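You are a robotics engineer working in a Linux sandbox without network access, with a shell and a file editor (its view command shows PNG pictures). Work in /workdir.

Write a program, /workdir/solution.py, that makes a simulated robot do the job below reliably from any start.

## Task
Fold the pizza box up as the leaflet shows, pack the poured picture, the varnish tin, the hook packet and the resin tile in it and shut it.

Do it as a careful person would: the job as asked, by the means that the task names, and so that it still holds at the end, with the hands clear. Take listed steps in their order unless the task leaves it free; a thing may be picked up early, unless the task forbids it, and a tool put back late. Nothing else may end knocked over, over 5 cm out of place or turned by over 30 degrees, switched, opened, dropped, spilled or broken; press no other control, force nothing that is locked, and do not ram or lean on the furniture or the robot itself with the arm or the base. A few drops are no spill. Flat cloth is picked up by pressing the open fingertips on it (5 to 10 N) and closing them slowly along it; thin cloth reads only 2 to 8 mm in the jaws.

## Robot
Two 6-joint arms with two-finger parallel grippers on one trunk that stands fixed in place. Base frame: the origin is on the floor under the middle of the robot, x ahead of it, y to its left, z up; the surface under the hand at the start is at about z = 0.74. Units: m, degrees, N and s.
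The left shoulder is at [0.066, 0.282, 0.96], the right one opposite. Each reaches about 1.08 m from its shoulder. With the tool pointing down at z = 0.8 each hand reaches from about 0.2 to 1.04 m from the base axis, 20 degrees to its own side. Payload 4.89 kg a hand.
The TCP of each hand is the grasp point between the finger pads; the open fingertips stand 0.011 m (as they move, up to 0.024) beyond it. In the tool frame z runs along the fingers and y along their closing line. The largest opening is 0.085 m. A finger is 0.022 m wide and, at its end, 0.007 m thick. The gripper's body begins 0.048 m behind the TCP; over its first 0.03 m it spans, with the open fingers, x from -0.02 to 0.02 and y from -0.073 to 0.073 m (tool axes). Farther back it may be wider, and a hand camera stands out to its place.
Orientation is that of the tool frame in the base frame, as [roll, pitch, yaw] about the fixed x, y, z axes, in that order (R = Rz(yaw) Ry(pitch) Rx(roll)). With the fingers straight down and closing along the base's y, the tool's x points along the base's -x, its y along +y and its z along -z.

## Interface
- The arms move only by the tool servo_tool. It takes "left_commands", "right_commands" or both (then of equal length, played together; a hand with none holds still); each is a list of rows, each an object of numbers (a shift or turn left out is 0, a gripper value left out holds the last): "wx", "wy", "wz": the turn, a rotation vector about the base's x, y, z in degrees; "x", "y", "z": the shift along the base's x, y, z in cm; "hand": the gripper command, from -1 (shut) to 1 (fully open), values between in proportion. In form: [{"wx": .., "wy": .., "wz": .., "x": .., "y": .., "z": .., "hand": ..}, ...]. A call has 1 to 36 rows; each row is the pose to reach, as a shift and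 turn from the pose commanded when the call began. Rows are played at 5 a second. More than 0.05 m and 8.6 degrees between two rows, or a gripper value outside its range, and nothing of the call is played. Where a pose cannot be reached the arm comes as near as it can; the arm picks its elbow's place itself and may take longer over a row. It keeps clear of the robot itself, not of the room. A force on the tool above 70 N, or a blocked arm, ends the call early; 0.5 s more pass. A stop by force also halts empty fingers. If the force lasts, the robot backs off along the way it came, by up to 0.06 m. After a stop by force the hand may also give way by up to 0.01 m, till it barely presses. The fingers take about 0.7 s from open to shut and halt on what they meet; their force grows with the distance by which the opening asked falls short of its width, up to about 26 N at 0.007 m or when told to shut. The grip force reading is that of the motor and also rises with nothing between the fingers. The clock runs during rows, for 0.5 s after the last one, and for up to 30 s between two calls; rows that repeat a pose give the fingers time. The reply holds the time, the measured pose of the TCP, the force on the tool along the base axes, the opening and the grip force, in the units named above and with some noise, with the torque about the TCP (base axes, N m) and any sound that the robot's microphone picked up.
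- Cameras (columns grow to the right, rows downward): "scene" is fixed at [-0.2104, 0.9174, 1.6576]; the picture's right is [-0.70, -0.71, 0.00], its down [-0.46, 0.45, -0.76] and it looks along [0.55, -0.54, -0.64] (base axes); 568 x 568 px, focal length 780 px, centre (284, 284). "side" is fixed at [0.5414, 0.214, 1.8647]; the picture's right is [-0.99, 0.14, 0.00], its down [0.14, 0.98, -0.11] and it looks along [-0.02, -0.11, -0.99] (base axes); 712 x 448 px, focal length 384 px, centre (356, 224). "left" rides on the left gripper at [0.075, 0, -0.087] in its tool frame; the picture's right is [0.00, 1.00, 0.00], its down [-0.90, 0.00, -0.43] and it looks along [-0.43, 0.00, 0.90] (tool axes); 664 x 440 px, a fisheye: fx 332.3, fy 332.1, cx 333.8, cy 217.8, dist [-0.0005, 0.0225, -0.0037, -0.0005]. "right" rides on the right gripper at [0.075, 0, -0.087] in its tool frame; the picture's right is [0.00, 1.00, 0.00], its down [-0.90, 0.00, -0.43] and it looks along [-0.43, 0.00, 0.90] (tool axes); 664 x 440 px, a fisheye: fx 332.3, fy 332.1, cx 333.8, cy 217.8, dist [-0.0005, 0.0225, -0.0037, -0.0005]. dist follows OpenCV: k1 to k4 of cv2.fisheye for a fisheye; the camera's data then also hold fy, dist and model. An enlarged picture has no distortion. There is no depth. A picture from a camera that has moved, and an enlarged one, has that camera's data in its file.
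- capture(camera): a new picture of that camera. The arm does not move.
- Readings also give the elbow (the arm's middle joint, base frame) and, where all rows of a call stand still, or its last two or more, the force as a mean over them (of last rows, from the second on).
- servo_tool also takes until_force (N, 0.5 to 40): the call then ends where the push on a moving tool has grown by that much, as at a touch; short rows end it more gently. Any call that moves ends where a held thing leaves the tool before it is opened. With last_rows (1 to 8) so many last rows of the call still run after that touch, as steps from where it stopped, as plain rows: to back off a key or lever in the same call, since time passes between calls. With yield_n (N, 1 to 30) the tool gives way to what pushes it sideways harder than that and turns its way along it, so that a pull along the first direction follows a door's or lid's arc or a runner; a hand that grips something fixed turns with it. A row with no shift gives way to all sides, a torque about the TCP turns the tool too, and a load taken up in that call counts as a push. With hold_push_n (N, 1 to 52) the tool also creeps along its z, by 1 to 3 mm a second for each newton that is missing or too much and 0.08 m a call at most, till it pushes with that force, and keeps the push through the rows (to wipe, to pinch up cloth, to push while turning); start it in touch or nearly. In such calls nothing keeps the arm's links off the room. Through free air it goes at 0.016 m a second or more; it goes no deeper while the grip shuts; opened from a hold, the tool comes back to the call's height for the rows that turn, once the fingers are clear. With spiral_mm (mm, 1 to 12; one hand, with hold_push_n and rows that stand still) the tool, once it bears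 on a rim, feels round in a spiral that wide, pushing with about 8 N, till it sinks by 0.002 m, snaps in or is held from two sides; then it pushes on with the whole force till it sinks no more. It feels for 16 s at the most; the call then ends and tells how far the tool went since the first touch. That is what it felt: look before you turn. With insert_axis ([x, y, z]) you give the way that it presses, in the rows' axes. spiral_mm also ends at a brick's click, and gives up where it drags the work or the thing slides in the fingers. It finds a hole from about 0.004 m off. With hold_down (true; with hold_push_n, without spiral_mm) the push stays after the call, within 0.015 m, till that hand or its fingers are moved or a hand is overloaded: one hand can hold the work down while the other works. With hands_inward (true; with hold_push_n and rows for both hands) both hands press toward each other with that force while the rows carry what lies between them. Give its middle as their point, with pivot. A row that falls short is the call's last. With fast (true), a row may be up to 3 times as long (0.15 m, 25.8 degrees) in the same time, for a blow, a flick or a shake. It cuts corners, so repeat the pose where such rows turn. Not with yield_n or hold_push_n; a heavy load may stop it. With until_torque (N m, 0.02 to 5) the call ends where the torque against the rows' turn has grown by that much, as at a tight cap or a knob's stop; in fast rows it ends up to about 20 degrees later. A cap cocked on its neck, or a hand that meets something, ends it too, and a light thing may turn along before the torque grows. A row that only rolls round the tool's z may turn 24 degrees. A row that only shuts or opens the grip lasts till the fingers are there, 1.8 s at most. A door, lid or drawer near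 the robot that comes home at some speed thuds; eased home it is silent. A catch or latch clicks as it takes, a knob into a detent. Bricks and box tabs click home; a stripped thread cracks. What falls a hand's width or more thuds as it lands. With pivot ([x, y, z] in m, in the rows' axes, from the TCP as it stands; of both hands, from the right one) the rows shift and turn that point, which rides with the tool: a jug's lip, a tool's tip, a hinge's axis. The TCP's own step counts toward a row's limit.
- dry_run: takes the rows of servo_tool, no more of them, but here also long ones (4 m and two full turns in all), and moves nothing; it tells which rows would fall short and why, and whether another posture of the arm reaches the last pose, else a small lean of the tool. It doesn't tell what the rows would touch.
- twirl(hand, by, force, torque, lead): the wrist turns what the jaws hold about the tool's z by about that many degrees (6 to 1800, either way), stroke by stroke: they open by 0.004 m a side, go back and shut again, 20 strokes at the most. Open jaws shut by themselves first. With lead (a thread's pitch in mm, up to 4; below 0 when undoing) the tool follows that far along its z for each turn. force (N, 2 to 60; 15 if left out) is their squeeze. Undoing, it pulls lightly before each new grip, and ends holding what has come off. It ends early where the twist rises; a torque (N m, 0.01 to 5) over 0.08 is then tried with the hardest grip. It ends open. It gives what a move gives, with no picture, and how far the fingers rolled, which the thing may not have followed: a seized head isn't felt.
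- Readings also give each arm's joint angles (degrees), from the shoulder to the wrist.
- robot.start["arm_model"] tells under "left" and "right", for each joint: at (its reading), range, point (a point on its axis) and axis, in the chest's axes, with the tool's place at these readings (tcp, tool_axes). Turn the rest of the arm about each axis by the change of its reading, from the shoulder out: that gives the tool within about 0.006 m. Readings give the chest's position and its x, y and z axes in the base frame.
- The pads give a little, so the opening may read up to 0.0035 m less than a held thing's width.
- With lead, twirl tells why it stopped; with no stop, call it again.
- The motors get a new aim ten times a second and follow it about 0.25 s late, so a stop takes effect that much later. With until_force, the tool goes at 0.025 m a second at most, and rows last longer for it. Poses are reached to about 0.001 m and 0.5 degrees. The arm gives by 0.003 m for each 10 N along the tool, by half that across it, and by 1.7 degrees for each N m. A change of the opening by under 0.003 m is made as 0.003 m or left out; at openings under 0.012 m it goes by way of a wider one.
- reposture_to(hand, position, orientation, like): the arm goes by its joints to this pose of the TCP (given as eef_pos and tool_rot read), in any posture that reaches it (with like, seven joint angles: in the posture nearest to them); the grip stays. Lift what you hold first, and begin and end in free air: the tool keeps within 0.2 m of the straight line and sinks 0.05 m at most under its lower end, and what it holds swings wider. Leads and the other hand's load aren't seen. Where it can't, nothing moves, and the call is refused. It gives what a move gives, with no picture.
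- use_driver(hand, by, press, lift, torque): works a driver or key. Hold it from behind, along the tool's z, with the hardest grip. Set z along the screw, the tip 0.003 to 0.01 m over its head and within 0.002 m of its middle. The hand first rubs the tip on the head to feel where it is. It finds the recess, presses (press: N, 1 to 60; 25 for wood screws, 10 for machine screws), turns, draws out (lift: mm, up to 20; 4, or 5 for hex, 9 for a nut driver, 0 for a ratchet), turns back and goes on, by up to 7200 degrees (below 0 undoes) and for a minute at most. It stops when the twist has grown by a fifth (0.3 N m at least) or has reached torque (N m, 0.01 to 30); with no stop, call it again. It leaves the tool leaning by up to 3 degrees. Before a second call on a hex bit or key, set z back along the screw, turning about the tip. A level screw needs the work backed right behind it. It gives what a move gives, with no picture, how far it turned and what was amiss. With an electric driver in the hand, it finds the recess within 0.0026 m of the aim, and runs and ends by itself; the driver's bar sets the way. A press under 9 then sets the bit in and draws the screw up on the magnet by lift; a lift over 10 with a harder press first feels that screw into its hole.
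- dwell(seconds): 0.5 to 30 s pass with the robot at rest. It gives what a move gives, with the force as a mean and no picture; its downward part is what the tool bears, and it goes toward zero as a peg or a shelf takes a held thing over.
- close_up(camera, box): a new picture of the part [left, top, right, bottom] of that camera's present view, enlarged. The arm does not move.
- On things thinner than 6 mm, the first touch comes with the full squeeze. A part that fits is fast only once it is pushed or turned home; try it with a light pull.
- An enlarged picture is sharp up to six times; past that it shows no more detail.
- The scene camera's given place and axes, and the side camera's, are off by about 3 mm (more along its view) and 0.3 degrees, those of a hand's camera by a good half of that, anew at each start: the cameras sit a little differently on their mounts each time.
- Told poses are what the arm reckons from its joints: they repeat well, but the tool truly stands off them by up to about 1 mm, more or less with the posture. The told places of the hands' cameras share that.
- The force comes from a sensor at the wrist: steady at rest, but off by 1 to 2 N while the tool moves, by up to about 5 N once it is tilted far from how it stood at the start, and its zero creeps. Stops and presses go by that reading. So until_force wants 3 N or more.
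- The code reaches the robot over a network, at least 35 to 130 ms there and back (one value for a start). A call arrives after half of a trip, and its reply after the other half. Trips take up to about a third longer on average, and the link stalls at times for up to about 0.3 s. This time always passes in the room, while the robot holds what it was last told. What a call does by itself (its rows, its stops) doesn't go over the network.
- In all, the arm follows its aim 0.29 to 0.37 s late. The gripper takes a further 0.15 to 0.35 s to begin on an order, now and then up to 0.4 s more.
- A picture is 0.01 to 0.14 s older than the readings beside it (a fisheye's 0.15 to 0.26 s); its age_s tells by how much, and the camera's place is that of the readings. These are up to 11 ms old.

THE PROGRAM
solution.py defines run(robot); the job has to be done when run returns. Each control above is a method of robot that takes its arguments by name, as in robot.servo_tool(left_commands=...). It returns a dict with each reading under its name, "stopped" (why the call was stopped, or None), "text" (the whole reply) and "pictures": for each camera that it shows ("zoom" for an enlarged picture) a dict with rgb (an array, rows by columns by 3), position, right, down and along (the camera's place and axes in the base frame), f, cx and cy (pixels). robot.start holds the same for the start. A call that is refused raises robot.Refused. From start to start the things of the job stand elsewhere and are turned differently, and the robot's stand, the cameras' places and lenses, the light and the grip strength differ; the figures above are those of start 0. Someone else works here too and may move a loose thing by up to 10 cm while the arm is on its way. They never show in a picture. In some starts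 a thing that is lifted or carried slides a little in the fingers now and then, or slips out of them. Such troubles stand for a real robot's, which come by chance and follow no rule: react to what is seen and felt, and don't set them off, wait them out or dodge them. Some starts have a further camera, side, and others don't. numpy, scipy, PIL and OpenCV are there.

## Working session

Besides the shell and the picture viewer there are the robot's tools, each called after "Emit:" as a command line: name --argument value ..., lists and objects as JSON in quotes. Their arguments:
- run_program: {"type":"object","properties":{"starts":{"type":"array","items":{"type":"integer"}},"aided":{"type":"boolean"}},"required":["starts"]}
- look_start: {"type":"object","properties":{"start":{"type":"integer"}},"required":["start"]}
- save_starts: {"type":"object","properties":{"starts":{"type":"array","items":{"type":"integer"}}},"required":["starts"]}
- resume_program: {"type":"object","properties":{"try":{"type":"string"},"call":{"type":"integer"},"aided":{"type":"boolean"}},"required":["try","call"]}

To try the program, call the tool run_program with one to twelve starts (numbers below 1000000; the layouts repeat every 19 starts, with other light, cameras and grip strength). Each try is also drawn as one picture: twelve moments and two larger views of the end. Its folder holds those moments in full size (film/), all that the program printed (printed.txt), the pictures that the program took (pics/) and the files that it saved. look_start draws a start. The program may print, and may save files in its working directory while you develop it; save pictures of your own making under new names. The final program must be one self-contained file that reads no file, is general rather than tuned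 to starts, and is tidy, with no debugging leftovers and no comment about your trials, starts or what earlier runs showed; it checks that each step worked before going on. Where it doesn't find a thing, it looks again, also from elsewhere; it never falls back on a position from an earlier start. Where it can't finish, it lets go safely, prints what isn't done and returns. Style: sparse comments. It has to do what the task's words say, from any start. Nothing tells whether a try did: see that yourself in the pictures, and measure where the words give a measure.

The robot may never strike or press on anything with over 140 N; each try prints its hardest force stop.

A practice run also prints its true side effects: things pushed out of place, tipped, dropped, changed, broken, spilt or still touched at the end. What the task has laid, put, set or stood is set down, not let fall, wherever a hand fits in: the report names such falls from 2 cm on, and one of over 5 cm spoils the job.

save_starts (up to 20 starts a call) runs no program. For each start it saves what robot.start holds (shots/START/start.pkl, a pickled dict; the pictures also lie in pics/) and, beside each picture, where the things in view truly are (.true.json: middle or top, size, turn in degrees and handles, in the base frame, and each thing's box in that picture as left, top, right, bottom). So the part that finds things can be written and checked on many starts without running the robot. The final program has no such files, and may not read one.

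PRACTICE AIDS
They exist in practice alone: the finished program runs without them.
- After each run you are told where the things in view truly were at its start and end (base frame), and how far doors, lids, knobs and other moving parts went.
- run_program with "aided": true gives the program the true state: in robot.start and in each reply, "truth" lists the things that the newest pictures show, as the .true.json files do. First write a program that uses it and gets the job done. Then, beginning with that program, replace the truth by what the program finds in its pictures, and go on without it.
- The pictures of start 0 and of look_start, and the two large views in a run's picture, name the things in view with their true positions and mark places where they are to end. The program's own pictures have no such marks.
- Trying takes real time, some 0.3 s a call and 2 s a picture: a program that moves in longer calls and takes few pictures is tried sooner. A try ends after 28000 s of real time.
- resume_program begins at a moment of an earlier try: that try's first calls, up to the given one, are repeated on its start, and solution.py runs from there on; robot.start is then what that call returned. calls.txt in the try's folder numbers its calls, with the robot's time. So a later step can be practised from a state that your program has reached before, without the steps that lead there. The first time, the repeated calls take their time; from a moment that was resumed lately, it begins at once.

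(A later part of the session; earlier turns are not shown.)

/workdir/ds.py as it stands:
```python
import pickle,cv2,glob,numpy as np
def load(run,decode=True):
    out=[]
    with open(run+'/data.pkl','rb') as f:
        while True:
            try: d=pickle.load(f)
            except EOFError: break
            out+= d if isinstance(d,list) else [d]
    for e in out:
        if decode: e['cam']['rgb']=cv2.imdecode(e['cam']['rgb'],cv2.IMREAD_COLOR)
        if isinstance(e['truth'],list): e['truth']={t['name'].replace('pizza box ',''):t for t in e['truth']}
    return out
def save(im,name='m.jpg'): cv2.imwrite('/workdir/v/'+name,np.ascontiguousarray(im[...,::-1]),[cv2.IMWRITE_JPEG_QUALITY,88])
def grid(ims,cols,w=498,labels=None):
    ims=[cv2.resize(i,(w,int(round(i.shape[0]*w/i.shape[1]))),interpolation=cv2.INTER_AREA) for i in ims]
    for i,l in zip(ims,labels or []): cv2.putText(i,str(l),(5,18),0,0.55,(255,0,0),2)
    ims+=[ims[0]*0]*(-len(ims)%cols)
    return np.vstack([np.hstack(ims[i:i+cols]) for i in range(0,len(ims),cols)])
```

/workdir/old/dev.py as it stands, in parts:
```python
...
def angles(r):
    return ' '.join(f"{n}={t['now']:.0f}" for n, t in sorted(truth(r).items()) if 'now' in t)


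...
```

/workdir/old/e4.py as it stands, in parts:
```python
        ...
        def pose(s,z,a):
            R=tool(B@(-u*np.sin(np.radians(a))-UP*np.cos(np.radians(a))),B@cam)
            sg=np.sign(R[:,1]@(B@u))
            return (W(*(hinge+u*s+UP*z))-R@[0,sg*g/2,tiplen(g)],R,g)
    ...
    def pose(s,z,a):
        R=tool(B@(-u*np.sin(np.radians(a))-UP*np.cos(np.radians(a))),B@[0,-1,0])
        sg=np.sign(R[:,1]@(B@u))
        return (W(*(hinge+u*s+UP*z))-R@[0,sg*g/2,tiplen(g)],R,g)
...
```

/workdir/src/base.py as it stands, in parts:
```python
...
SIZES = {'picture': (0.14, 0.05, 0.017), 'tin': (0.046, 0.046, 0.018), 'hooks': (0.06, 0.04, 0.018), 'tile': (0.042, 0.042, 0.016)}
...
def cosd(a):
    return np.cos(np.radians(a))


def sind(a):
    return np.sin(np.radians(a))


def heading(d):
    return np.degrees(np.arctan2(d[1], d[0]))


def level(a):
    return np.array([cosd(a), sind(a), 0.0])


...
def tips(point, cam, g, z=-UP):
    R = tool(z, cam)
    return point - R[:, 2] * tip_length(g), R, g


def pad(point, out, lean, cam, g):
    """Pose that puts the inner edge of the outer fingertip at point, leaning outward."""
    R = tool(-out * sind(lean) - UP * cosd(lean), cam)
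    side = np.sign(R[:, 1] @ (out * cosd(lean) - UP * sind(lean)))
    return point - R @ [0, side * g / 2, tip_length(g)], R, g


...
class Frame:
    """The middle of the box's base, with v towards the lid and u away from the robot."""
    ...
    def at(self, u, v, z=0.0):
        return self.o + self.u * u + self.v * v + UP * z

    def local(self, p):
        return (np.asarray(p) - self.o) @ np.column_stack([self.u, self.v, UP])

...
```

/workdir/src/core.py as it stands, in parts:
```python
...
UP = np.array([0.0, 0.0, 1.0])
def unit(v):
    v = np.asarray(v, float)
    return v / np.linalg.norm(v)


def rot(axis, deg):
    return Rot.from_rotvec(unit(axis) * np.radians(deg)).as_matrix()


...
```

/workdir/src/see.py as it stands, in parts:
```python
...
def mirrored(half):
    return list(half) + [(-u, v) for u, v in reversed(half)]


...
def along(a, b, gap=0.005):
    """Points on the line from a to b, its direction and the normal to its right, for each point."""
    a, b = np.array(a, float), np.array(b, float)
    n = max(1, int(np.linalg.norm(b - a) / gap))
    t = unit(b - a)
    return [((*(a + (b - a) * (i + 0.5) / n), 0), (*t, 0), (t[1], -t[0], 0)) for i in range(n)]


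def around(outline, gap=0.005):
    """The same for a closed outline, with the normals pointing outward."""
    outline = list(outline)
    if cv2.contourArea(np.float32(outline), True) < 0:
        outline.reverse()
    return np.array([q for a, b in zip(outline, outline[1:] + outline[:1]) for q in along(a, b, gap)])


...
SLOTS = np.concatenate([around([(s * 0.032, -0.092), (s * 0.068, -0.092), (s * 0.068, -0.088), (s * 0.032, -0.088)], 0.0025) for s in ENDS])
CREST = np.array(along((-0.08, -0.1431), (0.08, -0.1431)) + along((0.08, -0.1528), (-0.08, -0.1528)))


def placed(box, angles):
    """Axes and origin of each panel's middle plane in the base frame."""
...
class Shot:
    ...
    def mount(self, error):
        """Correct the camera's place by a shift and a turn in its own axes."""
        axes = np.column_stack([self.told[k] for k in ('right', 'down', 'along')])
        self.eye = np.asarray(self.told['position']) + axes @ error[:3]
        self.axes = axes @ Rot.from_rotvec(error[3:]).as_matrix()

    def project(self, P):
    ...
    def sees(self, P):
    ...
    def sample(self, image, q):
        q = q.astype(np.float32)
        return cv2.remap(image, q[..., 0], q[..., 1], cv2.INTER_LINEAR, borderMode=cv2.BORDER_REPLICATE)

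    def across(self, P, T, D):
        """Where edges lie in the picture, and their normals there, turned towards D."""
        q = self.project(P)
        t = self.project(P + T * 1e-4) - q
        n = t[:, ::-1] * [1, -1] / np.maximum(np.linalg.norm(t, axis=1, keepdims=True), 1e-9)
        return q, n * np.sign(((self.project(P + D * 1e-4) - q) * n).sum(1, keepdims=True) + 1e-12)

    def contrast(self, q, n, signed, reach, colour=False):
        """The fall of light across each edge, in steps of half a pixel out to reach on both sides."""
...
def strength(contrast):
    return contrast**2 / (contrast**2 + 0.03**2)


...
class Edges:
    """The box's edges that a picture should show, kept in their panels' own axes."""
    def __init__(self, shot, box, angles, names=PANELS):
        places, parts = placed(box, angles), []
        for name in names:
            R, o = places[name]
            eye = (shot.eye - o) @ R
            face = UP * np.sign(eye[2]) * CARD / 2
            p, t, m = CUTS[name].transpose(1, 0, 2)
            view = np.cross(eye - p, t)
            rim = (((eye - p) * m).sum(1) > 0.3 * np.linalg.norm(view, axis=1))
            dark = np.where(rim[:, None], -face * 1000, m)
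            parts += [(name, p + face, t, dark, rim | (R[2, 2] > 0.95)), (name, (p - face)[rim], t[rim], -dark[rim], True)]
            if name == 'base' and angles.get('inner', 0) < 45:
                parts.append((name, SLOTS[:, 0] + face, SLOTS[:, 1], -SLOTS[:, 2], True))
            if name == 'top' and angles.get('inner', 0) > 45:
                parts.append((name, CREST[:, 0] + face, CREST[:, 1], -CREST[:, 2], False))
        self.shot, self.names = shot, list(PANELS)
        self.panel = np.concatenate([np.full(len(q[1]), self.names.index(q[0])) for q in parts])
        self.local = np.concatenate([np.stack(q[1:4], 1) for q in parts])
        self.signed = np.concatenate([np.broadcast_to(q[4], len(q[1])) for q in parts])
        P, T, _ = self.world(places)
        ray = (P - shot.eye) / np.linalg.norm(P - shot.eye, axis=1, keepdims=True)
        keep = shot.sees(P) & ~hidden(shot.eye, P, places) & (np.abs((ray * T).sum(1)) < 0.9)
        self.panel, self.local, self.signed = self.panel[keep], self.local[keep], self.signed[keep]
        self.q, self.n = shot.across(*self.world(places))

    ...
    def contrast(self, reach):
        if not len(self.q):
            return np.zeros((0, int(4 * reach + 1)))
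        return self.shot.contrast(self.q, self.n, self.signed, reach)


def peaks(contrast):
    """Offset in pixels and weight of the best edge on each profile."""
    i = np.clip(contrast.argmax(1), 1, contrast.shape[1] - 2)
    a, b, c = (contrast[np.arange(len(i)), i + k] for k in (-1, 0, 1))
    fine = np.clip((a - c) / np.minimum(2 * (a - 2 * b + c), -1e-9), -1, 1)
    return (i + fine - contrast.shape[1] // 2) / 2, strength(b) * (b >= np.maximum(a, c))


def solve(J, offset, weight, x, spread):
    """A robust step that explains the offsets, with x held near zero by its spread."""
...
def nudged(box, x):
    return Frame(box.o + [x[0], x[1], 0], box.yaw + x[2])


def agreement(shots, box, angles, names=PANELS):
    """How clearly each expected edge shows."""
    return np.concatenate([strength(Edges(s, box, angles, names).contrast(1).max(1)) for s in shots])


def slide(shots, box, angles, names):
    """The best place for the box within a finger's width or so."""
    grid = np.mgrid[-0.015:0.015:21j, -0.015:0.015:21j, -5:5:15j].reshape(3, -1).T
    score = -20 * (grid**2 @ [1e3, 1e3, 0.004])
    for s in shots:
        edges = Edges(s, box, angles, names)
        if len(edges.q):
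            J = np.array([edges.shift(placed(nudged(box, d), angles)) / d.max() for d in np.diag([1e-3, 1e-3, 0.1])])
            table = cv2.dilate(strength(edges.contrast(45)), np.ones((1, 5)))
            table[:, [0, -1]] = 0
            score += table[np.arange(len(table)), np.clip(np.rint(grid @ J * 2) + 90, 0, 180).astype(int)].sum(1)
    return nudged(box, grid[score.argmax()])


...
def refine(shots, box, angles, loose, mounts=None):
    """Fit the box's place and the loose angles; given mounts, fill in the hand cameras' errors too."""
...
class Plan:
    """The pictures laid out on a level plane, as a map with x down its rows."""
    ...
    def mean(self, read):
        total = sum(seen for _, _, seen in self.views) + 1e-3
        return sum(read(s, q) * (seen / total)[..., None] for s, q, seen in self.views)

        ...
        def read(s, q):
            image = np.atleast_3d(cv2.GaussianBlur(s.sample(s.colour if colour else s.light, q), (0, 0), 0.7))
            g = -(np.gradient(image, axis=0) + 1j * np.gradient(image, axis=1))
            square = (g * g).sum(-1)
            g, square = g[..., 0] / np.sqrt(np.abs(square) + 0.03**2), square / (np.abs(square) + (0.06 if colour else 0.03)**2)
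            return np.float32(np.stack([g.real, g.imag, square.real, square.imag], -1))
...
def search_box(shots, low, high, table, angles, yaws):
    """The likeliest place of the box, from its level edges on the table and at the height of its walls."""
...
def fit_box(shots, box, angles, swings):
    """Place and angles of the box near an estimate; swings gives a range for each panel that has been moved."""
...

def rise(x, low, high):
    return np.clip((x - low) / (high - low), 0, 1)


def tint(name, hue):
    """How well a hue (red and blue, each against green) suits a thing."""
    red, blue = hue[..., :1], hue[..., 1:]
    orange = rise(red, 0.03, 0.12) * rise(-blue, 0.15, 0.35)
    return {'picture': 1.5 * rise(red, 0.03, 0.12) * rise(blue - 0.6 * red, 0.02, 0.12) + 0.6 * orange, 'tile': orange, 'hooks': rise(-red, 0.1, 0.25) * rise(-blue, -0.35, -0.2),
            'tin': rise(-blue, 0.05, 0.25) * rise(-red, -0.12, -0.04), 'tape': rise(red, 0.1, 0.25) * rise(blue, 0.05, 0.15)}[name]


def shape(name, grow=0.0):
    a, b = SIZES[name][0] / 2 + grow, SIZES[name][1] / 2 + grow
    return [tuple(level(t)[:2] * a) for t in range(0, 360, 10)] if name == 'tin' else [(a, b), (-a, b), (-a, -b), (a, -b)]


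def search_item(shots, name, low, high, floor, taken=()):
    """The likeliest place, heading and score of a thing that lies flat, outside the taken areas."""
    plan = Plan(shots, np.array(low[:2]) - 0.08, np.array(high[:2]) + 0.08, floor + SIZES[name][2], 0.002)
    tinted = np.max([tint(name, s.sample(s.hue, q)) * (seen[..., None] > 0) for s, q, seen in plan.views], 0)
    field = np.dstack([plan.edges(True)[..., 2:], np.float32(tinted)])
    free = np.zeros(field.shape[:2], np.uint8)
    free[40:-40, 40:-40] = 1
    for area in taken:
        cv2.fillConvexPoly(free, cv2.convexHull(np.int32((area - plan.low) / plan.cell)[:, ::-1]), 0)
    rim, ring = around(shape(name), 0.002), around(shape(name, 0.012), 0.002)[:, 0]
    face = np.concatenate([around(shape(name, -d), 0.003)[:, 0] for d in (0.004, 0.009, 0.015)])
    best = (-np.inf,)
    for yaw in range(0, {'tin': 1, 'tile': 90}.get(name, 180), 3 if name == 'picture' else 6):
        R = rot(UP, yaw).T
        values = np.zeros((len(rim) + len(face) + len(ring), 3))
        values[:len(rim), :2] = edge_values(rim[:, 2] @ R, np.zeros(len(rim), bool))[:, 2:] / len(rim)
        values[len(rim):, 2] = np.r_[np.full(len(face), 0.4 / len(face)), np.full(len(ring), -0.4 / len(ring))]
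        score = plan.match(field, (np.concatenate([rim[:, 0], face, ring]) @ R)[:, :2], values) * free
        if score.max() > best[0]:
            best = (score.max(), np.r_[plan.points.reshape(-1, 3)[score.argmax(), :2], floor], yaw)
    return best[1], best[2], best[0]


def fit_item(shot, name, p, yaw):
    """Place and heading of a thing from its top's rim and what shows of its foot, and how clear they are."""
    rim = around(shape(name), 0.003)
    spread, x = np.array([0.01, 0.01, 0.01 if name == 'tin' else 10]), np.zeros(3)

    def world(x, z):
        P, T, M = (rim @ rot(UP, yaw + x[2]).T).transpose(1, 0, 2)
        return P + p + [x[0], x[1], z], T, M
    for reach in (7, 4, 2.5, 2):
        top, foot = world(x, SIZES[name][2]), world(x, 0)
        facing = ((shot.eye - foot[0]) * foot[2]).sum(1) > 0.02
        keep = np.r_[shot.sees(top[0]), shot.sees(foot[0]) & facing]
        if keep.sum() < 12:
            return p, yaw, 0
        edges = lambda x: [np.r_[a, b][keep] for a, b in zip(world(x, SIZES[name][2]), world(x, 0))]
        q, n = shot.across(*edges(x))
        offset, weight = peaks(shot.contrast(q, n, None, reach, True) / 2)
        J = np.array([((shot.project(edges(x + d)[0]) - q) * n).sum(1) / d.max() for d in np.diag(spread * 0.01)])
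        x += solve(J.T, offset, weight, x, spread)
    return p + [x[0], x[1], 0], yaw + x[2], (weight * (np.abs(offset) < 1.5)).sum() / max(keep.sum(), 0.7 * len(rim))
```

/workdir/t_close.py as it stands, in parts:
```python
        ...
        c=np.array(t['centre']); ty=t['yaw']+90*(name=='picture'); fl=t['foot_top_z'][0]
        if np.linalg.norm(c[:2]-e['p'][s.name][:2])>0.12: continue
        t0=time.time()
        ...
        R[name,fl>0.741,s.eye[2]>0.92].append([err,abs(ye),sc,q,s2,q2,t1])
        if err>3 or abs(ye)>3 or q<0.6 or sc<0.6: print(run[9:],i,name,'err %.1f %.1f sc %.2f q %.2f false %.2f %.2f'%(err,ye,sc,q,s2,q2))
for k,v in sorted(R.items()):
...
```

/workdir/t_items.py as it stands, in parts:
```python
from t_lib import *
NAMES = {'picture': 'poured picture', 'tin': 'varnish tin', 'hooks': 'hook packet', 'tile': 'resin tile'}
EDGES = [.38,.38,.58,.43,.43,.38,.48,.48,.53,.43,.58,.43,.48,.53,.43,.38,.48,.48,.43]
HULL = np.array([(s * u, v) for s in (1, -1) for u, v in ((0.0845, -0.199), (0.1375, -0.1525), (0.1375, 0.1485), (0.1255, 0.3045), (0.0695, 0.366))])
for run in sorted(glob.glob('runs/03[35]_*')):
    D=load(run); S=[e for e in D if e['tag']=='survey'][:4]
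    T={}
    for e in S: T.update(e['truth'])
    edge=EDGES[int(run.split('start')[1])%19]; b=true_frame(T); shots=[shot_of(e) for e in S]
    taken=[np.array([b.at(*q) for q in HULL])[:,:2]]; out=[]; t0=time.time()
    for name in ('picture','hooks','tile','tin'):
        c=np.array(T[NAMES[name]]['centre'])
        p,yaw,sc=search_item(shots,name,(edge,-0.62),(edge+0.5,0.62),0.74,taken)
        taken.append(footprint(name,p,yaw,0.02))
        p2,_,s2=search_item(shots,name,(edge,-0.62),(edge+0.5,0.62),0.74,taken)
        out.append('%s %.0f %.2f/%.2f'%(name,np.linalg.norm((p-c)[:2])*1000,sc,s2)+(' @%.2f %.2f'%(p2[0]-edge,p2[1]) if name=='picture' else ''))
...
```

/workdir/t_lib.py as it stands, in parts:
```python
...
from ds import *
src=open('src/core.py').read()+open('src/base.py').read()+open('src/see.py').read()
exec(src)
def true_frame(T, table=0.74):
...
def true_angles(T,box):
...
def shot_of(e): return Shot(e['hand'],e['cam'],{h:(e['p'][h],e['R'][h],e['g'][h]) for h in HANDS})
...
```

View /workdir/v/m.jpg

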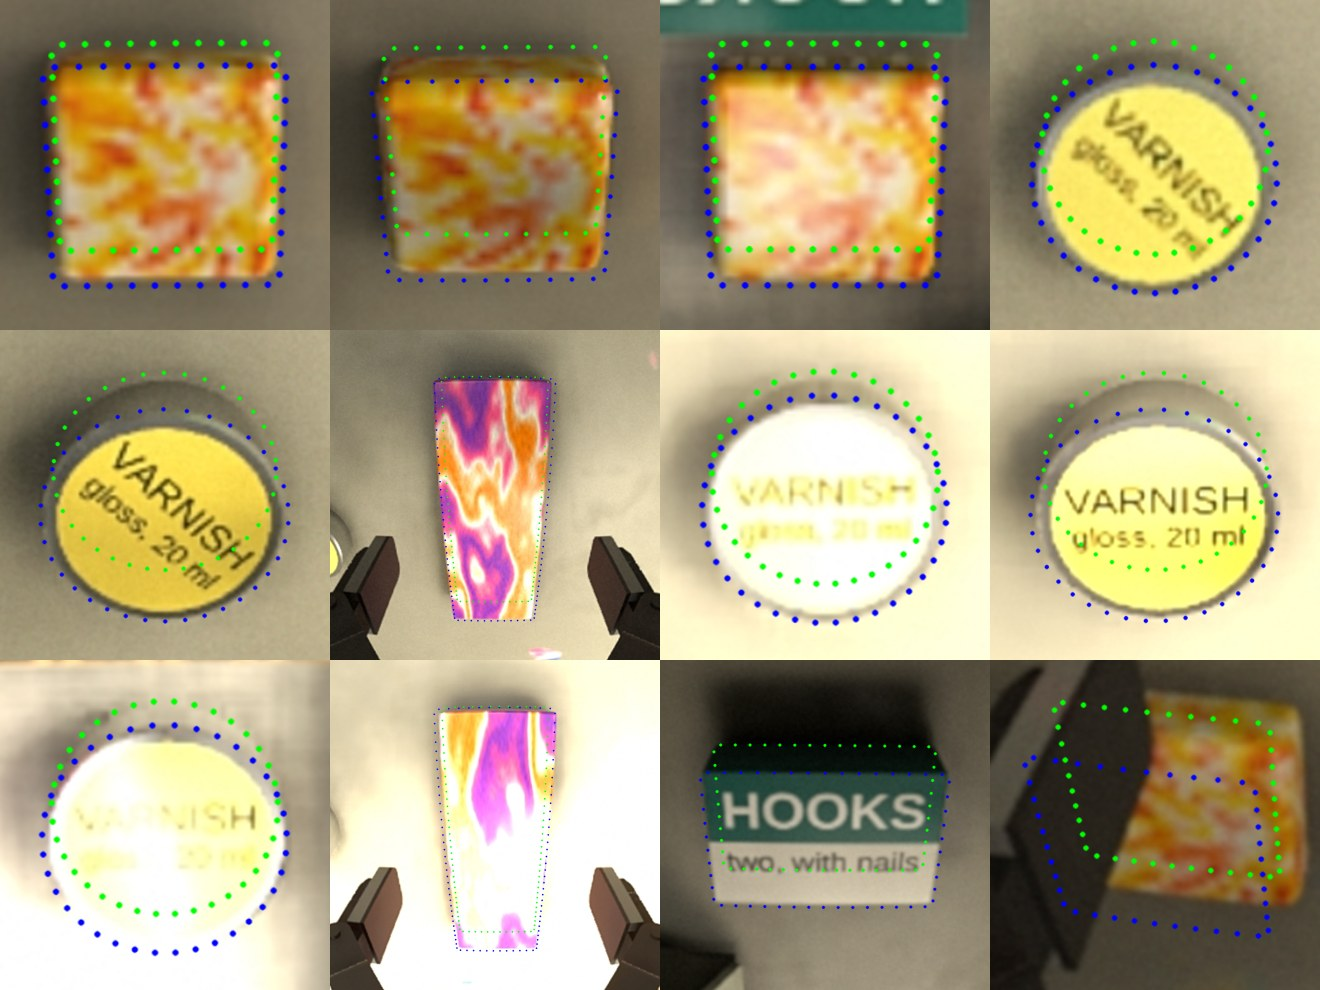

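```bash
cd /workdir && python3 - <<'E'
s=open('src/see.py').read()
s=s.replace("""    rim, ring = around(shape(name), 0.002), around(shape(name, 0.012), 0.002)[:, 0]
    face = np.concatenate([around(shape(name, -d), 0.003)[:, 0] for d in (0.004, 0.009, 0.015)])
""","""    rim, ring = around(shape(name, -ROUNDING[name]), 0.002), around(shape(name, 0.012), 0.002)[:, 0]
    face = np.concatenate([around(shape(name, -d), 0.003)[:, 0] for d in (0.004, 0.009, 0.015)])
    paint = 2 * np.sign(face[:, 1]) if name == 'hooks' else np.ones(len(face))
""")
s=s.replace("np.r_[np.full(len(face), 0.4 / len(face)),","np.r_[paint * 0.4 / len(face),")
s=s.replace("{'tin': 1, 'tile': 90}.get(name, 180)","{'tin': 1, 'tile': 90, 'picture': 180, 'hooks': 360}[name]")
a=s.index('def fit_item')
s=s[:a]+'''def fit_item(shot, name, p, yaw):
    """Place and heading of a thing from the rim of its top, and how much of that rim shows."""
    rim = around(shape(name, -ROUNDING[name]), 0.003)
    spread, x = np.array([0.01, 0.01, 0.01 if name == 'tin' else 10]), np.zeros(3)

    def world(x):
        P, T, M = (rim @ rot(UP, yaw + x[2]).T).transpose(1, 0, 2)
        return np.array([P + p + [x[0], x[1], SIZES[name][2]], T, M])
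    for reach in (7, 4, 2.5, 2):
        keep = shot.sees(world(x)[0])
        if keep.sum() < 12:
            return p, yaw, 0
        q, n = shot.across(*world(x)[:, keep])
        offset, weight = peaks(shot.contrast(q, n, None, reach, True))
        J = np.array([((shot.project(world(x + d)[0, keep]) - q) * n).sum(1) / d.max() for d in np.diag(spread * 0.01)])
        x += solve(J.T, offset, weight, x, spread)
    return p + [x[0], x[1], 0], yaw + x[2], (weight * (np.abs(offset) < 1.5)).sum() / max(keep.sum(), 0.7 * len(rim))
'''
s=s.replace("def rise(x, low","ROUNDING = {'picture': 0.0013, 'tin': 0.0025, 'hooks': 0.0003, 'tile': 0.0015}\n\n\ndef rise(x, low")
open('src/see.py','w').write(s)
s=open('t_close.py').read()
s=s.replace("if np.linalg.norm(c[:2]-e['p'][s.name][:2])>0.12: continue","if np.linalg.norm(c[:2]-e['p'][s.name][:2])>0.12 or not s.sees(c[None])[0] or ('start32' in run and i>19): continue").replace("q<0.6 or sc<0.6","q<0.55 or sc<0.55")
open('t_close.py','w').write(s)
E
python3 t_close.py | tail -32; python3 t_items.py | cut -c1-120 | sed 's/@[-0-9. ]*//'
```

```text
start0 7 tile err 3.6 0.0 sc 0.92 q 0.55 false 0.36 0.26
start0 9 tile err 3.0 -1.9 sc 1.03 q 0.70 false 0.23 0.32
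start12 7 tin err 1.2 0.0 sc 1.19 q 0.52 false 0.37 0.59
start3 11 tin err 0.8 0.0 sc 1.09 q 0.52 false 0.28 0.21
start21 7 tin err 0.5 0.0 sc 1.15 q 0.52 false 0.33 0.23
start23 52 picture err 3.3 -0.5 sc 0.99 q 0.65 false 0.33 0.25
start23 53 picture err 3.2 -0.4 sc 0.97 q 0.64 false 0.31 0.31
start23 72 tile err 2.7 -0.2 sc 0.91 q 0.47 false 0.20 0.39
start25 11 tile err 2.2 0.1 sc 0.88 q 0.53 false 0.39 0.63
start28 10 tile err 2.6 -1.2 sc 0.94 q 0.55 false 0.37 0.28
start28 11 tile err 3.6 -1.6 sc 0.92 q 0.55 false 0.37 0.28
start28 77 tile err 4.0 -0.1 sc 0.94 q 0.50 false 0.24 0.15
start30 9 tin err 3.4 0.0 sc 1.24 q 0.71 false 0.30 0.48
start30 62 tin err 3.2 0.0 sc 1.23 q 0.74 false 0.18 0.18
start32 6 picture err 2.4 -0.0 sc 0.91 q 0.48 false 0.32 0.19
start32 8 picture err 4.7 1.7 sc 0.54 q 0.48 false 0.30 0.17
start32 9 tin err 3.1 0.0 sc 1.20 q 0.62 false 0.45 0.45
start8 6 tin err 1.6 0.0 sc 0.67 q 0.54 false 0.30 0.36
start8 57 picture err 5.0 5.2 sc 0.79 q 0.52 false 0.49 0.88
start8 71 tile err 3.9 -0.4 sc 0.91 q 0.53 false 0.21 0.26
hooks table low 11 err 1.0/1.6 yaw 0.7 sc 0.75 q 0.88 false 0.64 0.38 t 0.2
hooks table high 14 err 0.9/2.8 yaw 0.6 sc 0.66 q 0.77 false 0.51 0.62 t 0.3
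hooks box high 5 err 1.1/1.5 yaw 0.3 sc 0.94 q 0.94 false 0.56 0.74 t 0.2
picture table low 11 err 1.8/4.7 yaw 1.7 sc 0.54 q 0.48 false 0.35 0.47 t 0.3
picture table high 12 err 1.8/3.3 yaw 0.7 sc 0.69 q 0.48 false 0.37 0.50 t 0.3
picture box high 7 err 0.8/5.0 yaw 5.2 sc 0.79 q 0.52 false 0.50 0.91 t 0.3
tile table low 11 err 2.6/4.0 yaw 2.4 sc 0.88 q 0.47 false 0.42 0.63 t 0.1
tile table high 15 err 1.4/3.0 yaw 2.3 sc 0.79 q 0.55 false 0.65 0.45 t 0.1
tile box high 4 err 1.5/2.7 yaw 0.7 sc 0.86 q 0.73 false 0.53 0.57 t 0.1
tin table low 18 err 0.9/2.2 yaw 0.0 sc 1.00 q 0.52 false 0.48 0.59 t 0.0
tin table high 26 err 1.5/3.4 yaw 0.0 sc 0.60 q 0.54 false 0.45 0.59 t 0.0
tin box high 7 err 1.2/2.5 yaw 0.0 sc 0.57 q 0.56 false 0.43 0.36 t 0.0
start0 picture 4 0.90/0.43 | hooks 1 0.93/0.46 | tile 2 0.92/0.43 | tin 3 1.17/0.32 6.6
start10 picture 2 0.85/0.59 | hooks 3 0.88/0.45 | tile 2 0.91/0.40 | tin 1 0.99/0.27 6.5
start12 picture 4 0.91/0.55 | hooks 1 0.91/0.46 | tile 2 0.91/0.36 | tin 1 0.89/0.26 6.3
start3 picture 9 0.88/0.45 | hooks 3 1.00/0.45 | tile 2 0.87/0.44 | tin 1 0.93/0.56 6.0
start21 picture 9 0.56/0.55 | hooks 2 0.95/0.47 | tile 2 0.94/0.37 | tin 4 0.47/0.43 7.1
start23 picture 11 0.91/0.39 | hooks 1 0.84/0.49 | tile 1 0.94/0.46 | tin 2 1.20/0.27 7.2
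start25 picture 4 0.84/0.57 | hooks 1 1.12/0.42 | tile 4 0.93/0.42 | tin 1 1.08/0.30 6.6
start28 picture 1 0.90/0.55 | hooks 2 0.94/0.48 | tile 5 1.00/0.41 | tin 3 1.03/0.27 8.5
start30 picture 3 0.85/0.46 | hooks 4 1.03/0.46 | tile 3 0.98/0.50 | tin 2 1.14/0.39 8.1
start32 picture 9 0.79/0.56 | hooks 2 0.99/0.58 | tile 1 0.92/0.50 | tin 2 1.21/0.46 7.4
start34 picture 15 0.95/0.42 | hooks 3 1.04/0.43 | tile 4 0.92/0.38 | tin 2 0.66/0.26 7.7
start8 picture 12 0.57/0.55 | hooks 3 0.89/0.44 | tile 1 0.86/0.41 | tin 44 0.42/0.40 8.2
```

```bash
cd /workdir
for s in 28 32 34; do echo "# $s"; grep -B3 -A3 "lost" runs/035_start$s/log.txt | cut -c1-260 | head -9; done; echo; sed -n '/== fold_sides/,/== fold_ears/p' runs/035_start23/log.txt | cut -c1-300 | head -8; ls runs/035_start23 runs/035_start23/film | head -30; cat runs/035_start34/printed.txt | head
```

```text
# 28
  item tile ('[16 474 8]', 1, 0)
  item tile ('[16 474 8]', 1, 0)
655 gripped tile L[16 474 25]f[0 1 -0]w42 bw=31 lid=4 box[0 0]y0 
663 lost L[180 36 92]f[1 1 0]w34 bw=31 lid=4 box[0 0]y0 ['stopped in row 16 (right hand): the held thing left the tool; the commanded pose is now the measured one']
  item tile ('[175 96 8]', 89, 0)
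  item tile ('[175 96 8]', 89, 0)
685 gripped tile L[175 97 25]f[-0 0 -0]w42 bw=31 lid=4 box[-72 -163]y29 
# 32
  item picture ('[153 -245 8]', -75, 0)
  item picture ('[153 -245 8]', -75, 0)
22 gripped picture F[153 -245 24]f[-0 0 1]w50  box[0 0]y0 
25 lost F[82 -280 56]f[-0 -0 0]w42  box[0 0]y0 ['stopped in row 7 (left hand): the held thing left the tool; the commanded pose is now the measured one']
  item picture ('[109 -266 8]', -49, 0)
  item tin ('[-197 117 9]', -113, 0)
  item tin ('[-171 205 9]', -115, 0)
# 34
  item hooks ('[238 446 9]', 1, 0)
  item hooks ('[238 446 9]', 1, 0)
558 gripped hooks L[237 447 23]f[1 -1 2]w59 lid=2 box[0 0]y0 
567 lost L[179 0 90]f[-1 1 0]w52 bw=30 box[0 0]y0 ['stopped in row 18 (right hand): the held thing left the tool; the commanded pose is now the measured one']
  item hooks ('[178 -5 9]', 90, 0)
  item hooks ('[178 -5 9]', 90, 0)
588 gripped hooks L[178 -5 22]f[-0 -1 -0]w59 bw=30 box[0 0]y0 

== fold_sides
56 hold L[0 65 24]f[-3 1 49]w42  box[0 0]y0 
60 seen L[0 65 24]f[-4 2 49]w42  box[0 0]y-1 
66 under F[-114 -52 27]f[-2 -1 -2]w40 L[3 66 26]f[1 1 4]w39 bw=1 ls=10 rbe=1 box[8 1]y1t1 ['stopped in row 15 (left hand): the force on the tool passed its limit at 70 N (the readings are from after the stop); th']
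70 over F[-36 -50 27]f[-3 -2 13]w41 L[3 66 25]f[1 1 3]w39 rbe=1 box[46 16]y12 
83 seen L[4 66 25]f[1 1 4]w39 ls=10 rbe=1 box[46 16]y12 
87 ASTRAY [-0 -0 2] F[127 -50 34]f[0 0 1]w40 L[-31 57 25]f[1 1 4]w39 ls=10 rbe=1 box[-1 0]y0 
93 pried F[103 -50 48]f[-1 -0 -0]w40 L[-32 57 25]f[-0 1 5]w39 ls=10 rbe=1 rs=1 box[-8 2]y-1 
runs/035_start23:
calls.txt
data.pkl
film
film.png
log.txt
pics
printed.txt
solution.py

runs/035_start23/film:
00_0s.png
01_19s.png
02_56s.png
03_87s.png
04_113s.png
05_171s.png
06_213s.png
07_310s.png
08_386s.png
09_485s.png
10_672s.png
11_739s.png
```

```bash
cd /workdir && cat runs/03[345]_*/log.txt | grep -o "\['.*" | sed 's/[0-9]\+/N/g' | cut -c1-260 | sort | uniq -c | sort -rn | head -20; sed -n '/== raise_lid/,/== shut/p' runs/035_start21/log.txt | cut -c1-220 | head -24; head -c 600 runs/035_start21/calls.txt; grep -c . runs/035_start21/calls.txt
```

```text
     21 ['stopped in row N (left hand): the force on the tool changed by as much as was asked; the commanded pose now lies on the']
     18 ['stopped in row N (right hand): the force on the tool changed by as much as was asked; the commanded pose now lies on th']
     11 ['stopped in row N (left hand): the force on the tool changed by as much as was asked; the commanded pose now lies on the ']
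      8 ['right hand out of reach, approached as far as the arm can: row N (row N: the arm would meet the other arm; short by N.N']
      7 ['stopped in row N (right hand): the force on the tool changed by as much as was asked; the commanded pose now lies on the']
      7 ['heard: click, click']
      3 ['stopped in row N (left hand): the force on the tool passed its limit at N N (the readings are from after the stop); the']
      3 ['right hand out of reach, approached as far as the arm can: row N (row N: joint N at its end (N is at the shoulder); sh']
      2 ['stopped in row N (right hand): the held thing left the tool; the commanded pose is now the measured one']
      1 ['the left wrist leant on something, up to N N']
      1 ['stopped in row N (left hand): the held thing left the tool; the commanded pose is now the measured one']
      1 ['stopped in row N (left hand): the force on the tool passed its limit at N N (the readings are from after the stop); th']
      1 ['right hand out of reach, approached as far as the arm can: row N (row N: joint N at its end (N is at the shoulder); shor']
      1 ['left hand out of reach, approached as far as the arm can: row N (row N: the arm would meet the other arm; short by N.N']
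== raise_lid
450 seen  llw=97 lf=56 box[-1 0]y-0 
455 brace F[0 -106 74]f[-1 2 13]w0 llw=97 lf=56 box[0 0]y-0 
463 flap gripped F[0 -105 74]f[-2 1 15]w0 L[0 349 39]f[-0 -2 1]w3 llw=97 lf=59 rlw=95 box[0 0]y-0 
467 lid up F[1 -105 74]f[-1 2 14]w0 L[-2 110 260]f[5 0 2]w3 llw=97 lid=18 lf=52 rlw=95 box[0 0]y-0t1 ['right hand out of reach, approached as far as the arm can: row 13 (row 13: joint 3 at its end (1 is at the shoulder);
479 lid free F[1 -107 73]f[1 -0 9]w0 lid=2 lf=56 rlw=95 box[1 8]y1t14 
481 ASTRAY [-0 -36 -1] F[1 -107 73]f[1 0 10]w0 lf=56 box[1 8]y1t14 
486 seen  lf=56 box[1 11]y1 
== pack
  item picture ('[35 -377 8]', -159, 0)
  item picture ('[35 -377 8]', -159, 0)
501 gripped picture F[35 -377 24]f[-0 -0 1]w50 lid=4 box[0 0]y0 
  held picture ('[0 -0 16]', 0) w50
515 down F[0 51 27]f[-0 0 2]w50 bw=18 box[0 0]y0 ['stopped in row 23 (left hand): the force on the tool changed by as much as was asked; the commanded pose now lies on the']
520 seen  bw=18 box[0 0]y0 
  item picture ('[0 51 11]', -180, 0)
  item tin ('[145 -300 9]', 173, 0)
  item tin ('[145 -300 9]', 173, 0)
534 gripped tin F[146 -300 25]f[-0 0 1]w45 lid=4 box[0 0]y0 
  held tin ('[-0 0 16]', 0) w45
547 down F[-49 -24 28]f[0 -0 2]w45 bw=18 box[0 0]y0 ['stopped in row 23 (left hand): the force on the tool changed by as much as was asked; the commanded pose now lies on the']
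552 seen  bw=18 box[0 0]y0 
  item tin ('[-49 -24 12]', 165, 0)
  item hooks ('[107 436 9]', 109, 0)
1 0.1 s capture
2 0.1 s capture
3 0.2 s capture
4 2.3 s servo_tool
5 2.4 s capture
6 2.6 s capture
7 2.7 s capture
8 5.6 s servo_tool
9 5.6 s capture
10 5.7 s capture
11 5.8 s capture
12 8.9 s servo_tool
13 9.0 s capture
14 9.0 s capture
15 9.1 s capture
16 11.8 s servo_tool
17 11.9 s capture
18 12.0 s capture
19 14.1 s servo_tool
20 14.1 s capture
21 14.2 s capture
22 15.5 s servo_tool
23 17.0 s servo_tool
24 19.2 s servo_tool
25 20.3 s servo_tool
26 21.2 s servo_tool
27 23.5 s servo_tool
28 24.6 s servo_tool
29 24.6 s capture
30 24.7 s capture
31 28.2 s servo_tool
32 29.5 s servo_tool
33 31.395
```

```bash
cd /workdir && head -1 runs/035_start21/log.txt; grep -n "out of reach\|ASTRAY" runs/035_start21/log.txt | cut -c1-330; sed -n '/== raise_lid/,/== shut/p' runs/035_start21/log.txt | cut -c1-150 | tail -15; grep -c ASTRAY runs/035_*/log.txt; grep -h ASTRAY runs/035_start{8,25,30,34}/log.txt | cut -c1-100 | head -12; python3 - <<'E'
import pickle,numpy as np
s=pickle.load(open('/workdir/shots/0/start.pkl','rb'))
m=s['arm_model']['right']
print({k:v for k,v in m.items() if k!='joints'} if isinstance(m,dict) else m)
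for j in m.get('joints',[]): print(j)
E
```

```text
edge 0.5800000000000001 box [0.754 0.126 0.74 ] -89.65063982049722
79:467 lid up F[1 -105 74]f[-1 2 14]w0 L[-2 110 260]f[5 0 2]w3 llw=97 lid=18 lf=52 rlw=95 box[0 0]y-0t1 ['right hand out of reach, approached as far as the arm can: row 13 (row 13: joint 3 at its end (1 is at the shoulder); sh']
81:481 ASTRAY [-0 -36 -1] F[1 -107 73]f[1 0 10]w0 lf=56 box[1 8]y1t14 
  item hooks ('[107 436 9]', 109, 0)
  item hooks ('[107 436 9]', 109, 0)
573 gripped hooks L[107 436 22]f[0 -1 2]w58 bw=18 lid=4 box[0 0]y0 
  held hooks ('[-0 -0 13]', 0) w58
593 down L[-0 51 42]f[0 -0 2]w58 bw=18 box[0 0]y0 ['stopped in row 18 (right hand): the force on the tool changed by as much as was asked; the command
597 seen  bw=18 box[0 0]y0 
  item hooks ('[0 52 29]', -180, 0)
  item tile ('[280 370 8]', -131, 0)
  item tile ('[280 370 8]', -131, 0)
616 gripped tile L[280 370 26]f[0 -0 0]w42 lid=4 box[0 0]y0 
  held tile ('[1 -1 18]', 1) w42
631 down L[48 47 46]f[-1 -0 1]w42 bw=18 box[0 0]y0 ['stopped in row 18 (right hand): the force on the tool changed by as much as was asked; the comman
636 seen  bw=18 box[0 0]y0 
  item tile ('[48 48 28]', -180, 0)
== shut
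runs/035_start21/log.txt:1
runs/035_start23/log.txt:3
runs/035_start25/log.txt:0
runs/035_start28/log.txt:5
runs/035_start30/log.txt:0
runs/035_start32/log.txt:13
runs/035_start34/log.txt:0
runs/035_start8/log.txt:0
{'at': [17.51, 9.21, 0.0, 92.55, 101.65, 90.04, 17.43], 'range': [[-170.0, 170.0], [-95.0, 112.0], [0.0, 0.0], [2.0, 164.0], [-66.0, 273.0], [-170.0, 170.0], [-175.0, 175.0]], 'point': [[0.06, -0.42, 0.0], [0.0185, -0.2884, 0.0], [0.0185, -0.2884, 0.0], [0.1228, -0.3929, 0.4195], [0.4888, -0.2774, 0.3396], [0.4505, -0.1563, 0.3396], [0.5457, -0.1263, 0.2394]], 'axis': [[0.0, 0.0, 1.0], [-0.3009, 0.9537, 0.0], [0.0, 0.0, 0.0], [-0.3009, 0.9537, 0.0], [0.3009, -0.9537, 0.0], [-0.9537, -0.3009, 0.002], [-0.0017, -0.0013, -1.0]], 'slides': [False, False, False, False, False, False, False], 'tcp': [0.5455, -0.1265, 0.0973], 'tool_axes': [[-1.0, -0.0015, 0.0017], [-0.0015, 1.0, -0.0013], [-0.0017, -0.0013, -1.0]]}
```

```bash
cd /workdir && cat > t_reach.py <<'E'
from t_lib import *
def slack(h,pose):
    p,R=pose[:2]; z=R[:,2]; w=p-z*0.2423; s=1 if h=='left' else -1
    d=w-[0.06,0.42*s,0.96]; r=np.hypot(*d[:2]); a=heading(d)+s*np.degrees(np.arcsin(0.1266/r))
    e,n=level(a),level(a+90); l=unit(np.cross(n,z)); l*=np.sign(l@e)
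    q=d-l*0.1; return 0.825-np.hypot(q@e,q[2])
for edge in (.48,.53,.58):
  for y0 in (-0.05,0,0.03,0.06,0.09,0.12,0.14):
    b=Frame([edge+0.085,y0,0.74],-90); u,v=b.u,b.v
    t=88;lean=45; lid=tips(b.at(0,0.0965+0.2312*cosd(t),0.2312*sind(t))+(v*cosd(t+60)+UP*sind(t+60))*0.02,-u,0,v*sind(lean)-UP*cosd(lean))
    o={'Fside':slack('left',pad(b.at(0.0915+0.028,-0.05,0.005),u,26,-v,0.04)),'Fside0':slack('left',pad(b.at(0.0915+0.06,-0.05,0.0),u,15,-v,0.04)),
       'Fhold':slack('left',tips(b.at(0.04,0.175,0.11),-v,0.04)),'Fhold25':slack('left',tips(b.at(0,0.25,0.11),-v,0.04)),'Lhold':slack('right',tips(b.at(0,-0.16,0.11),v,0.04)),
       'Lwing':slack('right',pad(b.at(0.087+0.024,0.285,0.005),u,26,v,0.04)),'lid':slack('right',lid),'Ltile':slack('right',tips(b.at(0.053,-0.024,0.11),v,0.04)),'Lvia':slack('right',tips(b.at(0.18,0,0.07),v,0.04))}
    print(edge,y0,' '.join(f'{k}={x*1000:.0f}' for k,x in o.items() if x<0.06))
E
python3 t_reach.py; python3 - <<'E'
import pickle,numpy as np
L=pickle.load(open('/workdir/layouts.pkl','rb'))
for k,l in L.items():
    T=l['T']; b=T['pizza box']
    print(k,'e%.2f'%l['edge'],'box %.2f %.2f %d'%(b['centre'][0]-l['edge'],b['centre'][1],b['yaw']),*['%s %.2f %.2f'%(n[:3],T[n]['centre'][0]-l['edge'],T[n]['centre'][1]) for n in('poured picture','varnish tin','hook packet','resin tile') if n in T])
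E
```

```text
0.48 -0.05 Fhold25=39
0.48 0 
0.48 0.03 
0.48 0.06 
0.48 0.09 
0.48 0.12 Lhold=55 lid=54 Lvia=53
0.48 0.14 Lhold=39 lid=38 Lvia=41
0.53 -0.05 Fside=42 Fhold=41 Fhold25=10
0.53 0 Fhold25=49
0.53 0.03 
0.53 0.06 Lvia=48
0.53 0.09 Lhold=49 lid=48 Lvia=31
0.53 0.12 Lhold=26 lid=25 Lvia=14
0.53 0.14 Lhold=10 lid=10 Lvia=2
0.58 -0.05 Fside=-2 Fside0=20 Fhold=7 Fhold25=-21 Lvia=58
0.58 0 Fside=19 Fside0=42 Fhold=41 Fhold25=16 Lvia=35
0.58 0.03 Fside=31 Fside0=54 Fhold25=38 Lhold=59 lid=59 Lvia=21
0.58 0.06 Fside=42 Fhold25=59 Lhold=38 lid=38 Lvia=6
0.58 0.09 Fside=52 Lhold=16 lid=17 Lvia=-10
0.58 0.12 Lhold=-6 lid=-5 Ltile=52 Lvia=-27
0.58 0.14 Lhold=-21 lid=-20 Ltile=39 Lvia=-39
0 e0.38 box 0.16 0.17 173 pou 0.18 0.48 var 0.30 0.45 hoo 0.32 -0.20 res 0.08 -0.27
1 e0.38 box 0.19 0.04 -168 pou 0.31 0.34 var 0.17 0.34 hoo 0.07 -0.36 res 0.33 -0.35
2 e0.58 box 0.17 0.13 -180 pou 0.13 0.50 var 0.10 0.39 hoo 0.20 -0.32 res 0.37 -0.25
3 e0.43 box 0.19 -0.05 -21 pou 0.12 0.37 var 0.06 0.20 hoo 0.04 -0.24 res 0.43 -0.47
4 e0.43 box 0.24 -0.01 17 pou 0.38 0.38 var 0.20 0.42 hoo 0.41 -0.39 res 0.10 -0.44
5 e0.38 box 0.20 0.11 174 pou 0.31 0.36 var 0.21 0.46 hoo 0.17 -0.47 res 0.22 -0.38
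6 e0.48 box 0.23 -0.03 160 pou 0.20 0.35 var 0.08 0.15 hoo 0.13 -0.46 res 0.26 -0.40
7 e0.48 box 0.20 0.01 170 pou 0.38 0.38 var 0.31 0.25 hoo 0.36 -0.41 res 0.08 -0.49
8 e0.53 box 0.26 0.09 -172 pou 0.17 0.45 var 0.08 0.34 hoo 0.35 -0.36 res 0.14 -0.45
9 e0.43 box 0.13 -0.01 176 pou 0.34 0.34 var 0.06 0.25 hoo 0.41 -0.32 res 0.08 -0.45
10 e0.58 box 0.15 -0.04 -169 pou 0.31 0.25 var 0.11 0.26 hoo 0.34 -0.48 res 0.15 -0.48
11 e0.43 box 0.25 0.06 -160 pou 0.28 0.42 var 0.03 0.16 hoo 0.14 -0.32 res 0.13 -0.44
12 e0.48 box 0.16 0.02 149 pou 0.21 0.41 var 0.08 0.23 hoo 0.42 -0.41 res 0.41 -0.31
13 e0.53 box 0.28 0.14 178 pou 0.45 0.38 var 0.08 0.03 hoo 0.08 -0.32 res 0.31 -0.43
14 e0.43 box 0.25 0.04 170 pou 0.20 0.52 var 0.43 0.46 hoo 0.10 -0.36 res 0.43 -0.21
15 e0.38 box 0.21 0.16 154 pou 0.40 0.41 var 0.15 0.50 hoo 0.29 -0.28 res 0.48 -0.24
16 e0.48 box 0.20 0.07 178 pou 0.27 0.44 var 0.13 0.40 hoo 0.38 -0.26 res 0.06 -0.41
17 e0.48 box 0.12 0.04 179 pou 0.22 0.36 var 0.08 0.36 hoo 0.21 -0.45 res 0.35 -0.36
18 e0.43 box 0.23 0.11 164 pou 0.28 0.41 var 0.07 0.53 hoo 0.31 -0.31 res 0.24 -0.39
```

```bash
cd /workdir && python3 - <<'E'
s=open('src/see.py').read()
s=s.replace('''def slide(shots''','''def clarity(shots, box, angles):
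    """How well the edges along the box and those across it both agree with the pictures."""
    edges = [Edges(s, box, angles) for s in shots]
    shown = np.concatenate([strength(e.contrast(1).max(1)) for e in edges])
    lengthwise = np.concatenate([np.abs(e.world(placed(box, angles))[1] @ box.v) > 0.7 for e in edges])
    return min(shown[k].sum() / max(k.sum(), 30) for k in (lengthwise, ~lengthwise))


def slide(shots''')
s=s.replace('''CREST = np.array(along((-0.08, -0.1431), (0.08, -0.1431)) + along((0.08, -0.1528), (-0.08, -0.1528)))
''','''CREST = np.array(along((-0.08, -0.1431), (0.08, -0.1431)) + along((0.08, -0.1528), (-0.08, -0.1528)))
COVER = around(mirrored([(0.088, 0.1436), (0.088, 0.3287)]))
''')
s=s.replace('''        self.shot, self.names = shot''','''            if name == 'lid' and eye[2] < 0 and angles.get('lid', 0) > 30:
                parts.append((name, COVER[:, 0] + face / 2, COVER[:, 1], COVER[:, 2], True))
        self.shot, self.names = shot''')
s=s.replace('''def shape(name''','''def find_edge(shots, table):
    """How far ahead the table's front edge lies, by the pink tape along it."""
    plan = Plan(shots, (0.25, -0.55), (0.75, 0.55), table, 0.002)
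    tape = plan.mean(lambda s, q: tint('tape', s.sample(s.hue, q)))[..., 0].mean(1)
    i = tape.argmax()
    return plan.points[i + np.argmax(tape[i:] < tape[i] / 2), 0, 0] - 0.015 if tape[i] > 0.25 else None


def shape(name''')
open('src/see.py','w').write(s)
E
cat > t_misc.py <<'E'
from t_lib import *
import pickle
M=pickle.load(open('mounts.pkl','rb'))
EDGES = [.38,.38,.58,.43,.43,.38,.48,.48,.53,.43,.58,.43,.48,.53,.43,.38,.48,.48,.43]
out=[]
for run in sorted(glob.glob('runs/03[35]_*')):
    D=load(run); e=find_edge([shot_of(e) for e in D[:2]],0.74); e4=find_edge([shot_of(e) for e in D[:4]],0.74); t=EDGES[int(run.split('start')[1])%19]
    out.append((e and round((e-t)*1000),e4 and round((e4-t)*1000)))
print(out)
rng=np.random.default_rng(1); C={}
for st in (8,25,30,34):
    run=f'runs/035_start{st}'; D=load(run); A={}
    ev=[(D[i],D[i+1]) for i in range(len(D)-1) if D[i]['tag']=='box' and D[i]['hand']=='left']
    for j,(a,b) in enumerate(ev):
        T=a['truth']; b0=true_frame(T); A.update(true_angles(T,b0)); A={k:v for k,v in A.items() if abs(v)>0.6}
        if A.get('inner',0)>45: A.update({'front':90,('side',1):90,('side',-1):90,'top':90,'inner':90})
        if j>=21: A['back']=31; A['lid']=4
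        shots=[shot_of(e) for e in (a,b)]
        for s in shots: s.mount(M[run][s.name])
        if j==27:
            A.update(back=88,lid=92,flap=87)
            c,an=fit_box(shots,b0,A,{'lid':(40,96)}); print('shut',round(an['lid']),round(an['back']),np.round(b0.local(c.o)*1000,1),'%.2f'%clarity(shots,c,an),'%.2f'%agreement(shots,c,an,['lid']).mean()); continue
        c,an=fit_box(shots,b0,A,{}); good=clarity(shots,c,an)
        d=level(rng.uniform(0,360))*rng.uniform(0.03,0.1); w=nudged(b0,[d[0],d[1],rng.uniform(-10,10)])
        c,an=fit_box(shots,w,A,{}); bad=clarity(shots,c,an) if np.linalg.norm(c.o-b0.o)>0.004 else 0
        r=search_box(shots,w.o-0.5,w.o+0.5,0.74,A,w.yaw+np.arange(-30,31,3)); c,an=fit_box(shots,r,A,{})
        C.setdefault(j,[]).append((good,bad,np.linalg.norm(c.o-b0.o)*1000))
print(' | '.join('%d %.2f %.2f %.0f'%(j,np.min(v,0)[0],*np.max(v,0)[1:]) for j,v in C.items()))
E
python3 t_misc.py
```

```text
[(-1, -1), (-1, -1), (-3, -3), (-1, -1), (-5, -5), (-1, -1), (-3, -3), (-3, -3), (-3, -3), (1, 1), (-3, -3), (-3, -3)]
shut 98 83 [-0.5 -5.   0. ] 0.69 0.99
shut 94 87 [ 0.1 -1.3  0. ] 0.82 0.99
shut 93 87 [-0.4 -0.2  0. ] 0.81 0.99
shut 93 87 [-1.2  0.7  0. ] 0.80 0.99
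0 0.90 0.09 1 | 1 0.80 0.12 1 | 2 0.86 0.16 1 | 3 0.77 0.14 2 | 4 0.85 0.27 2 | 5 0.80 0.24 2 | 6 0.72 0.14 2 | 7 0.63 0.26 2 | 8 0.88 0.12 1 | 9 0.85 0.27 1 | 10 0.82 0.23 1 | 11 0.80 0.23 2 | 12 0.77 0.09 1 | 13 0.85 0.13 2 | 14 0.86 0.21 2 | 15 0.78 0.15 2 | 16 0.78 0.29 535 | 17 0.77 0.14 469 | 18 0.81 0.17 513 | 19 0.68 0.43 463 | 20 0.65 0.33 2 | 21 0.68 0.33 1 | 22 0.68 0.27 1 | 23 0.66 0.25 2 | 24 0.71 0.31 1 | 25 0.75 0.30 1 | 26 0.71 0.15 1
```

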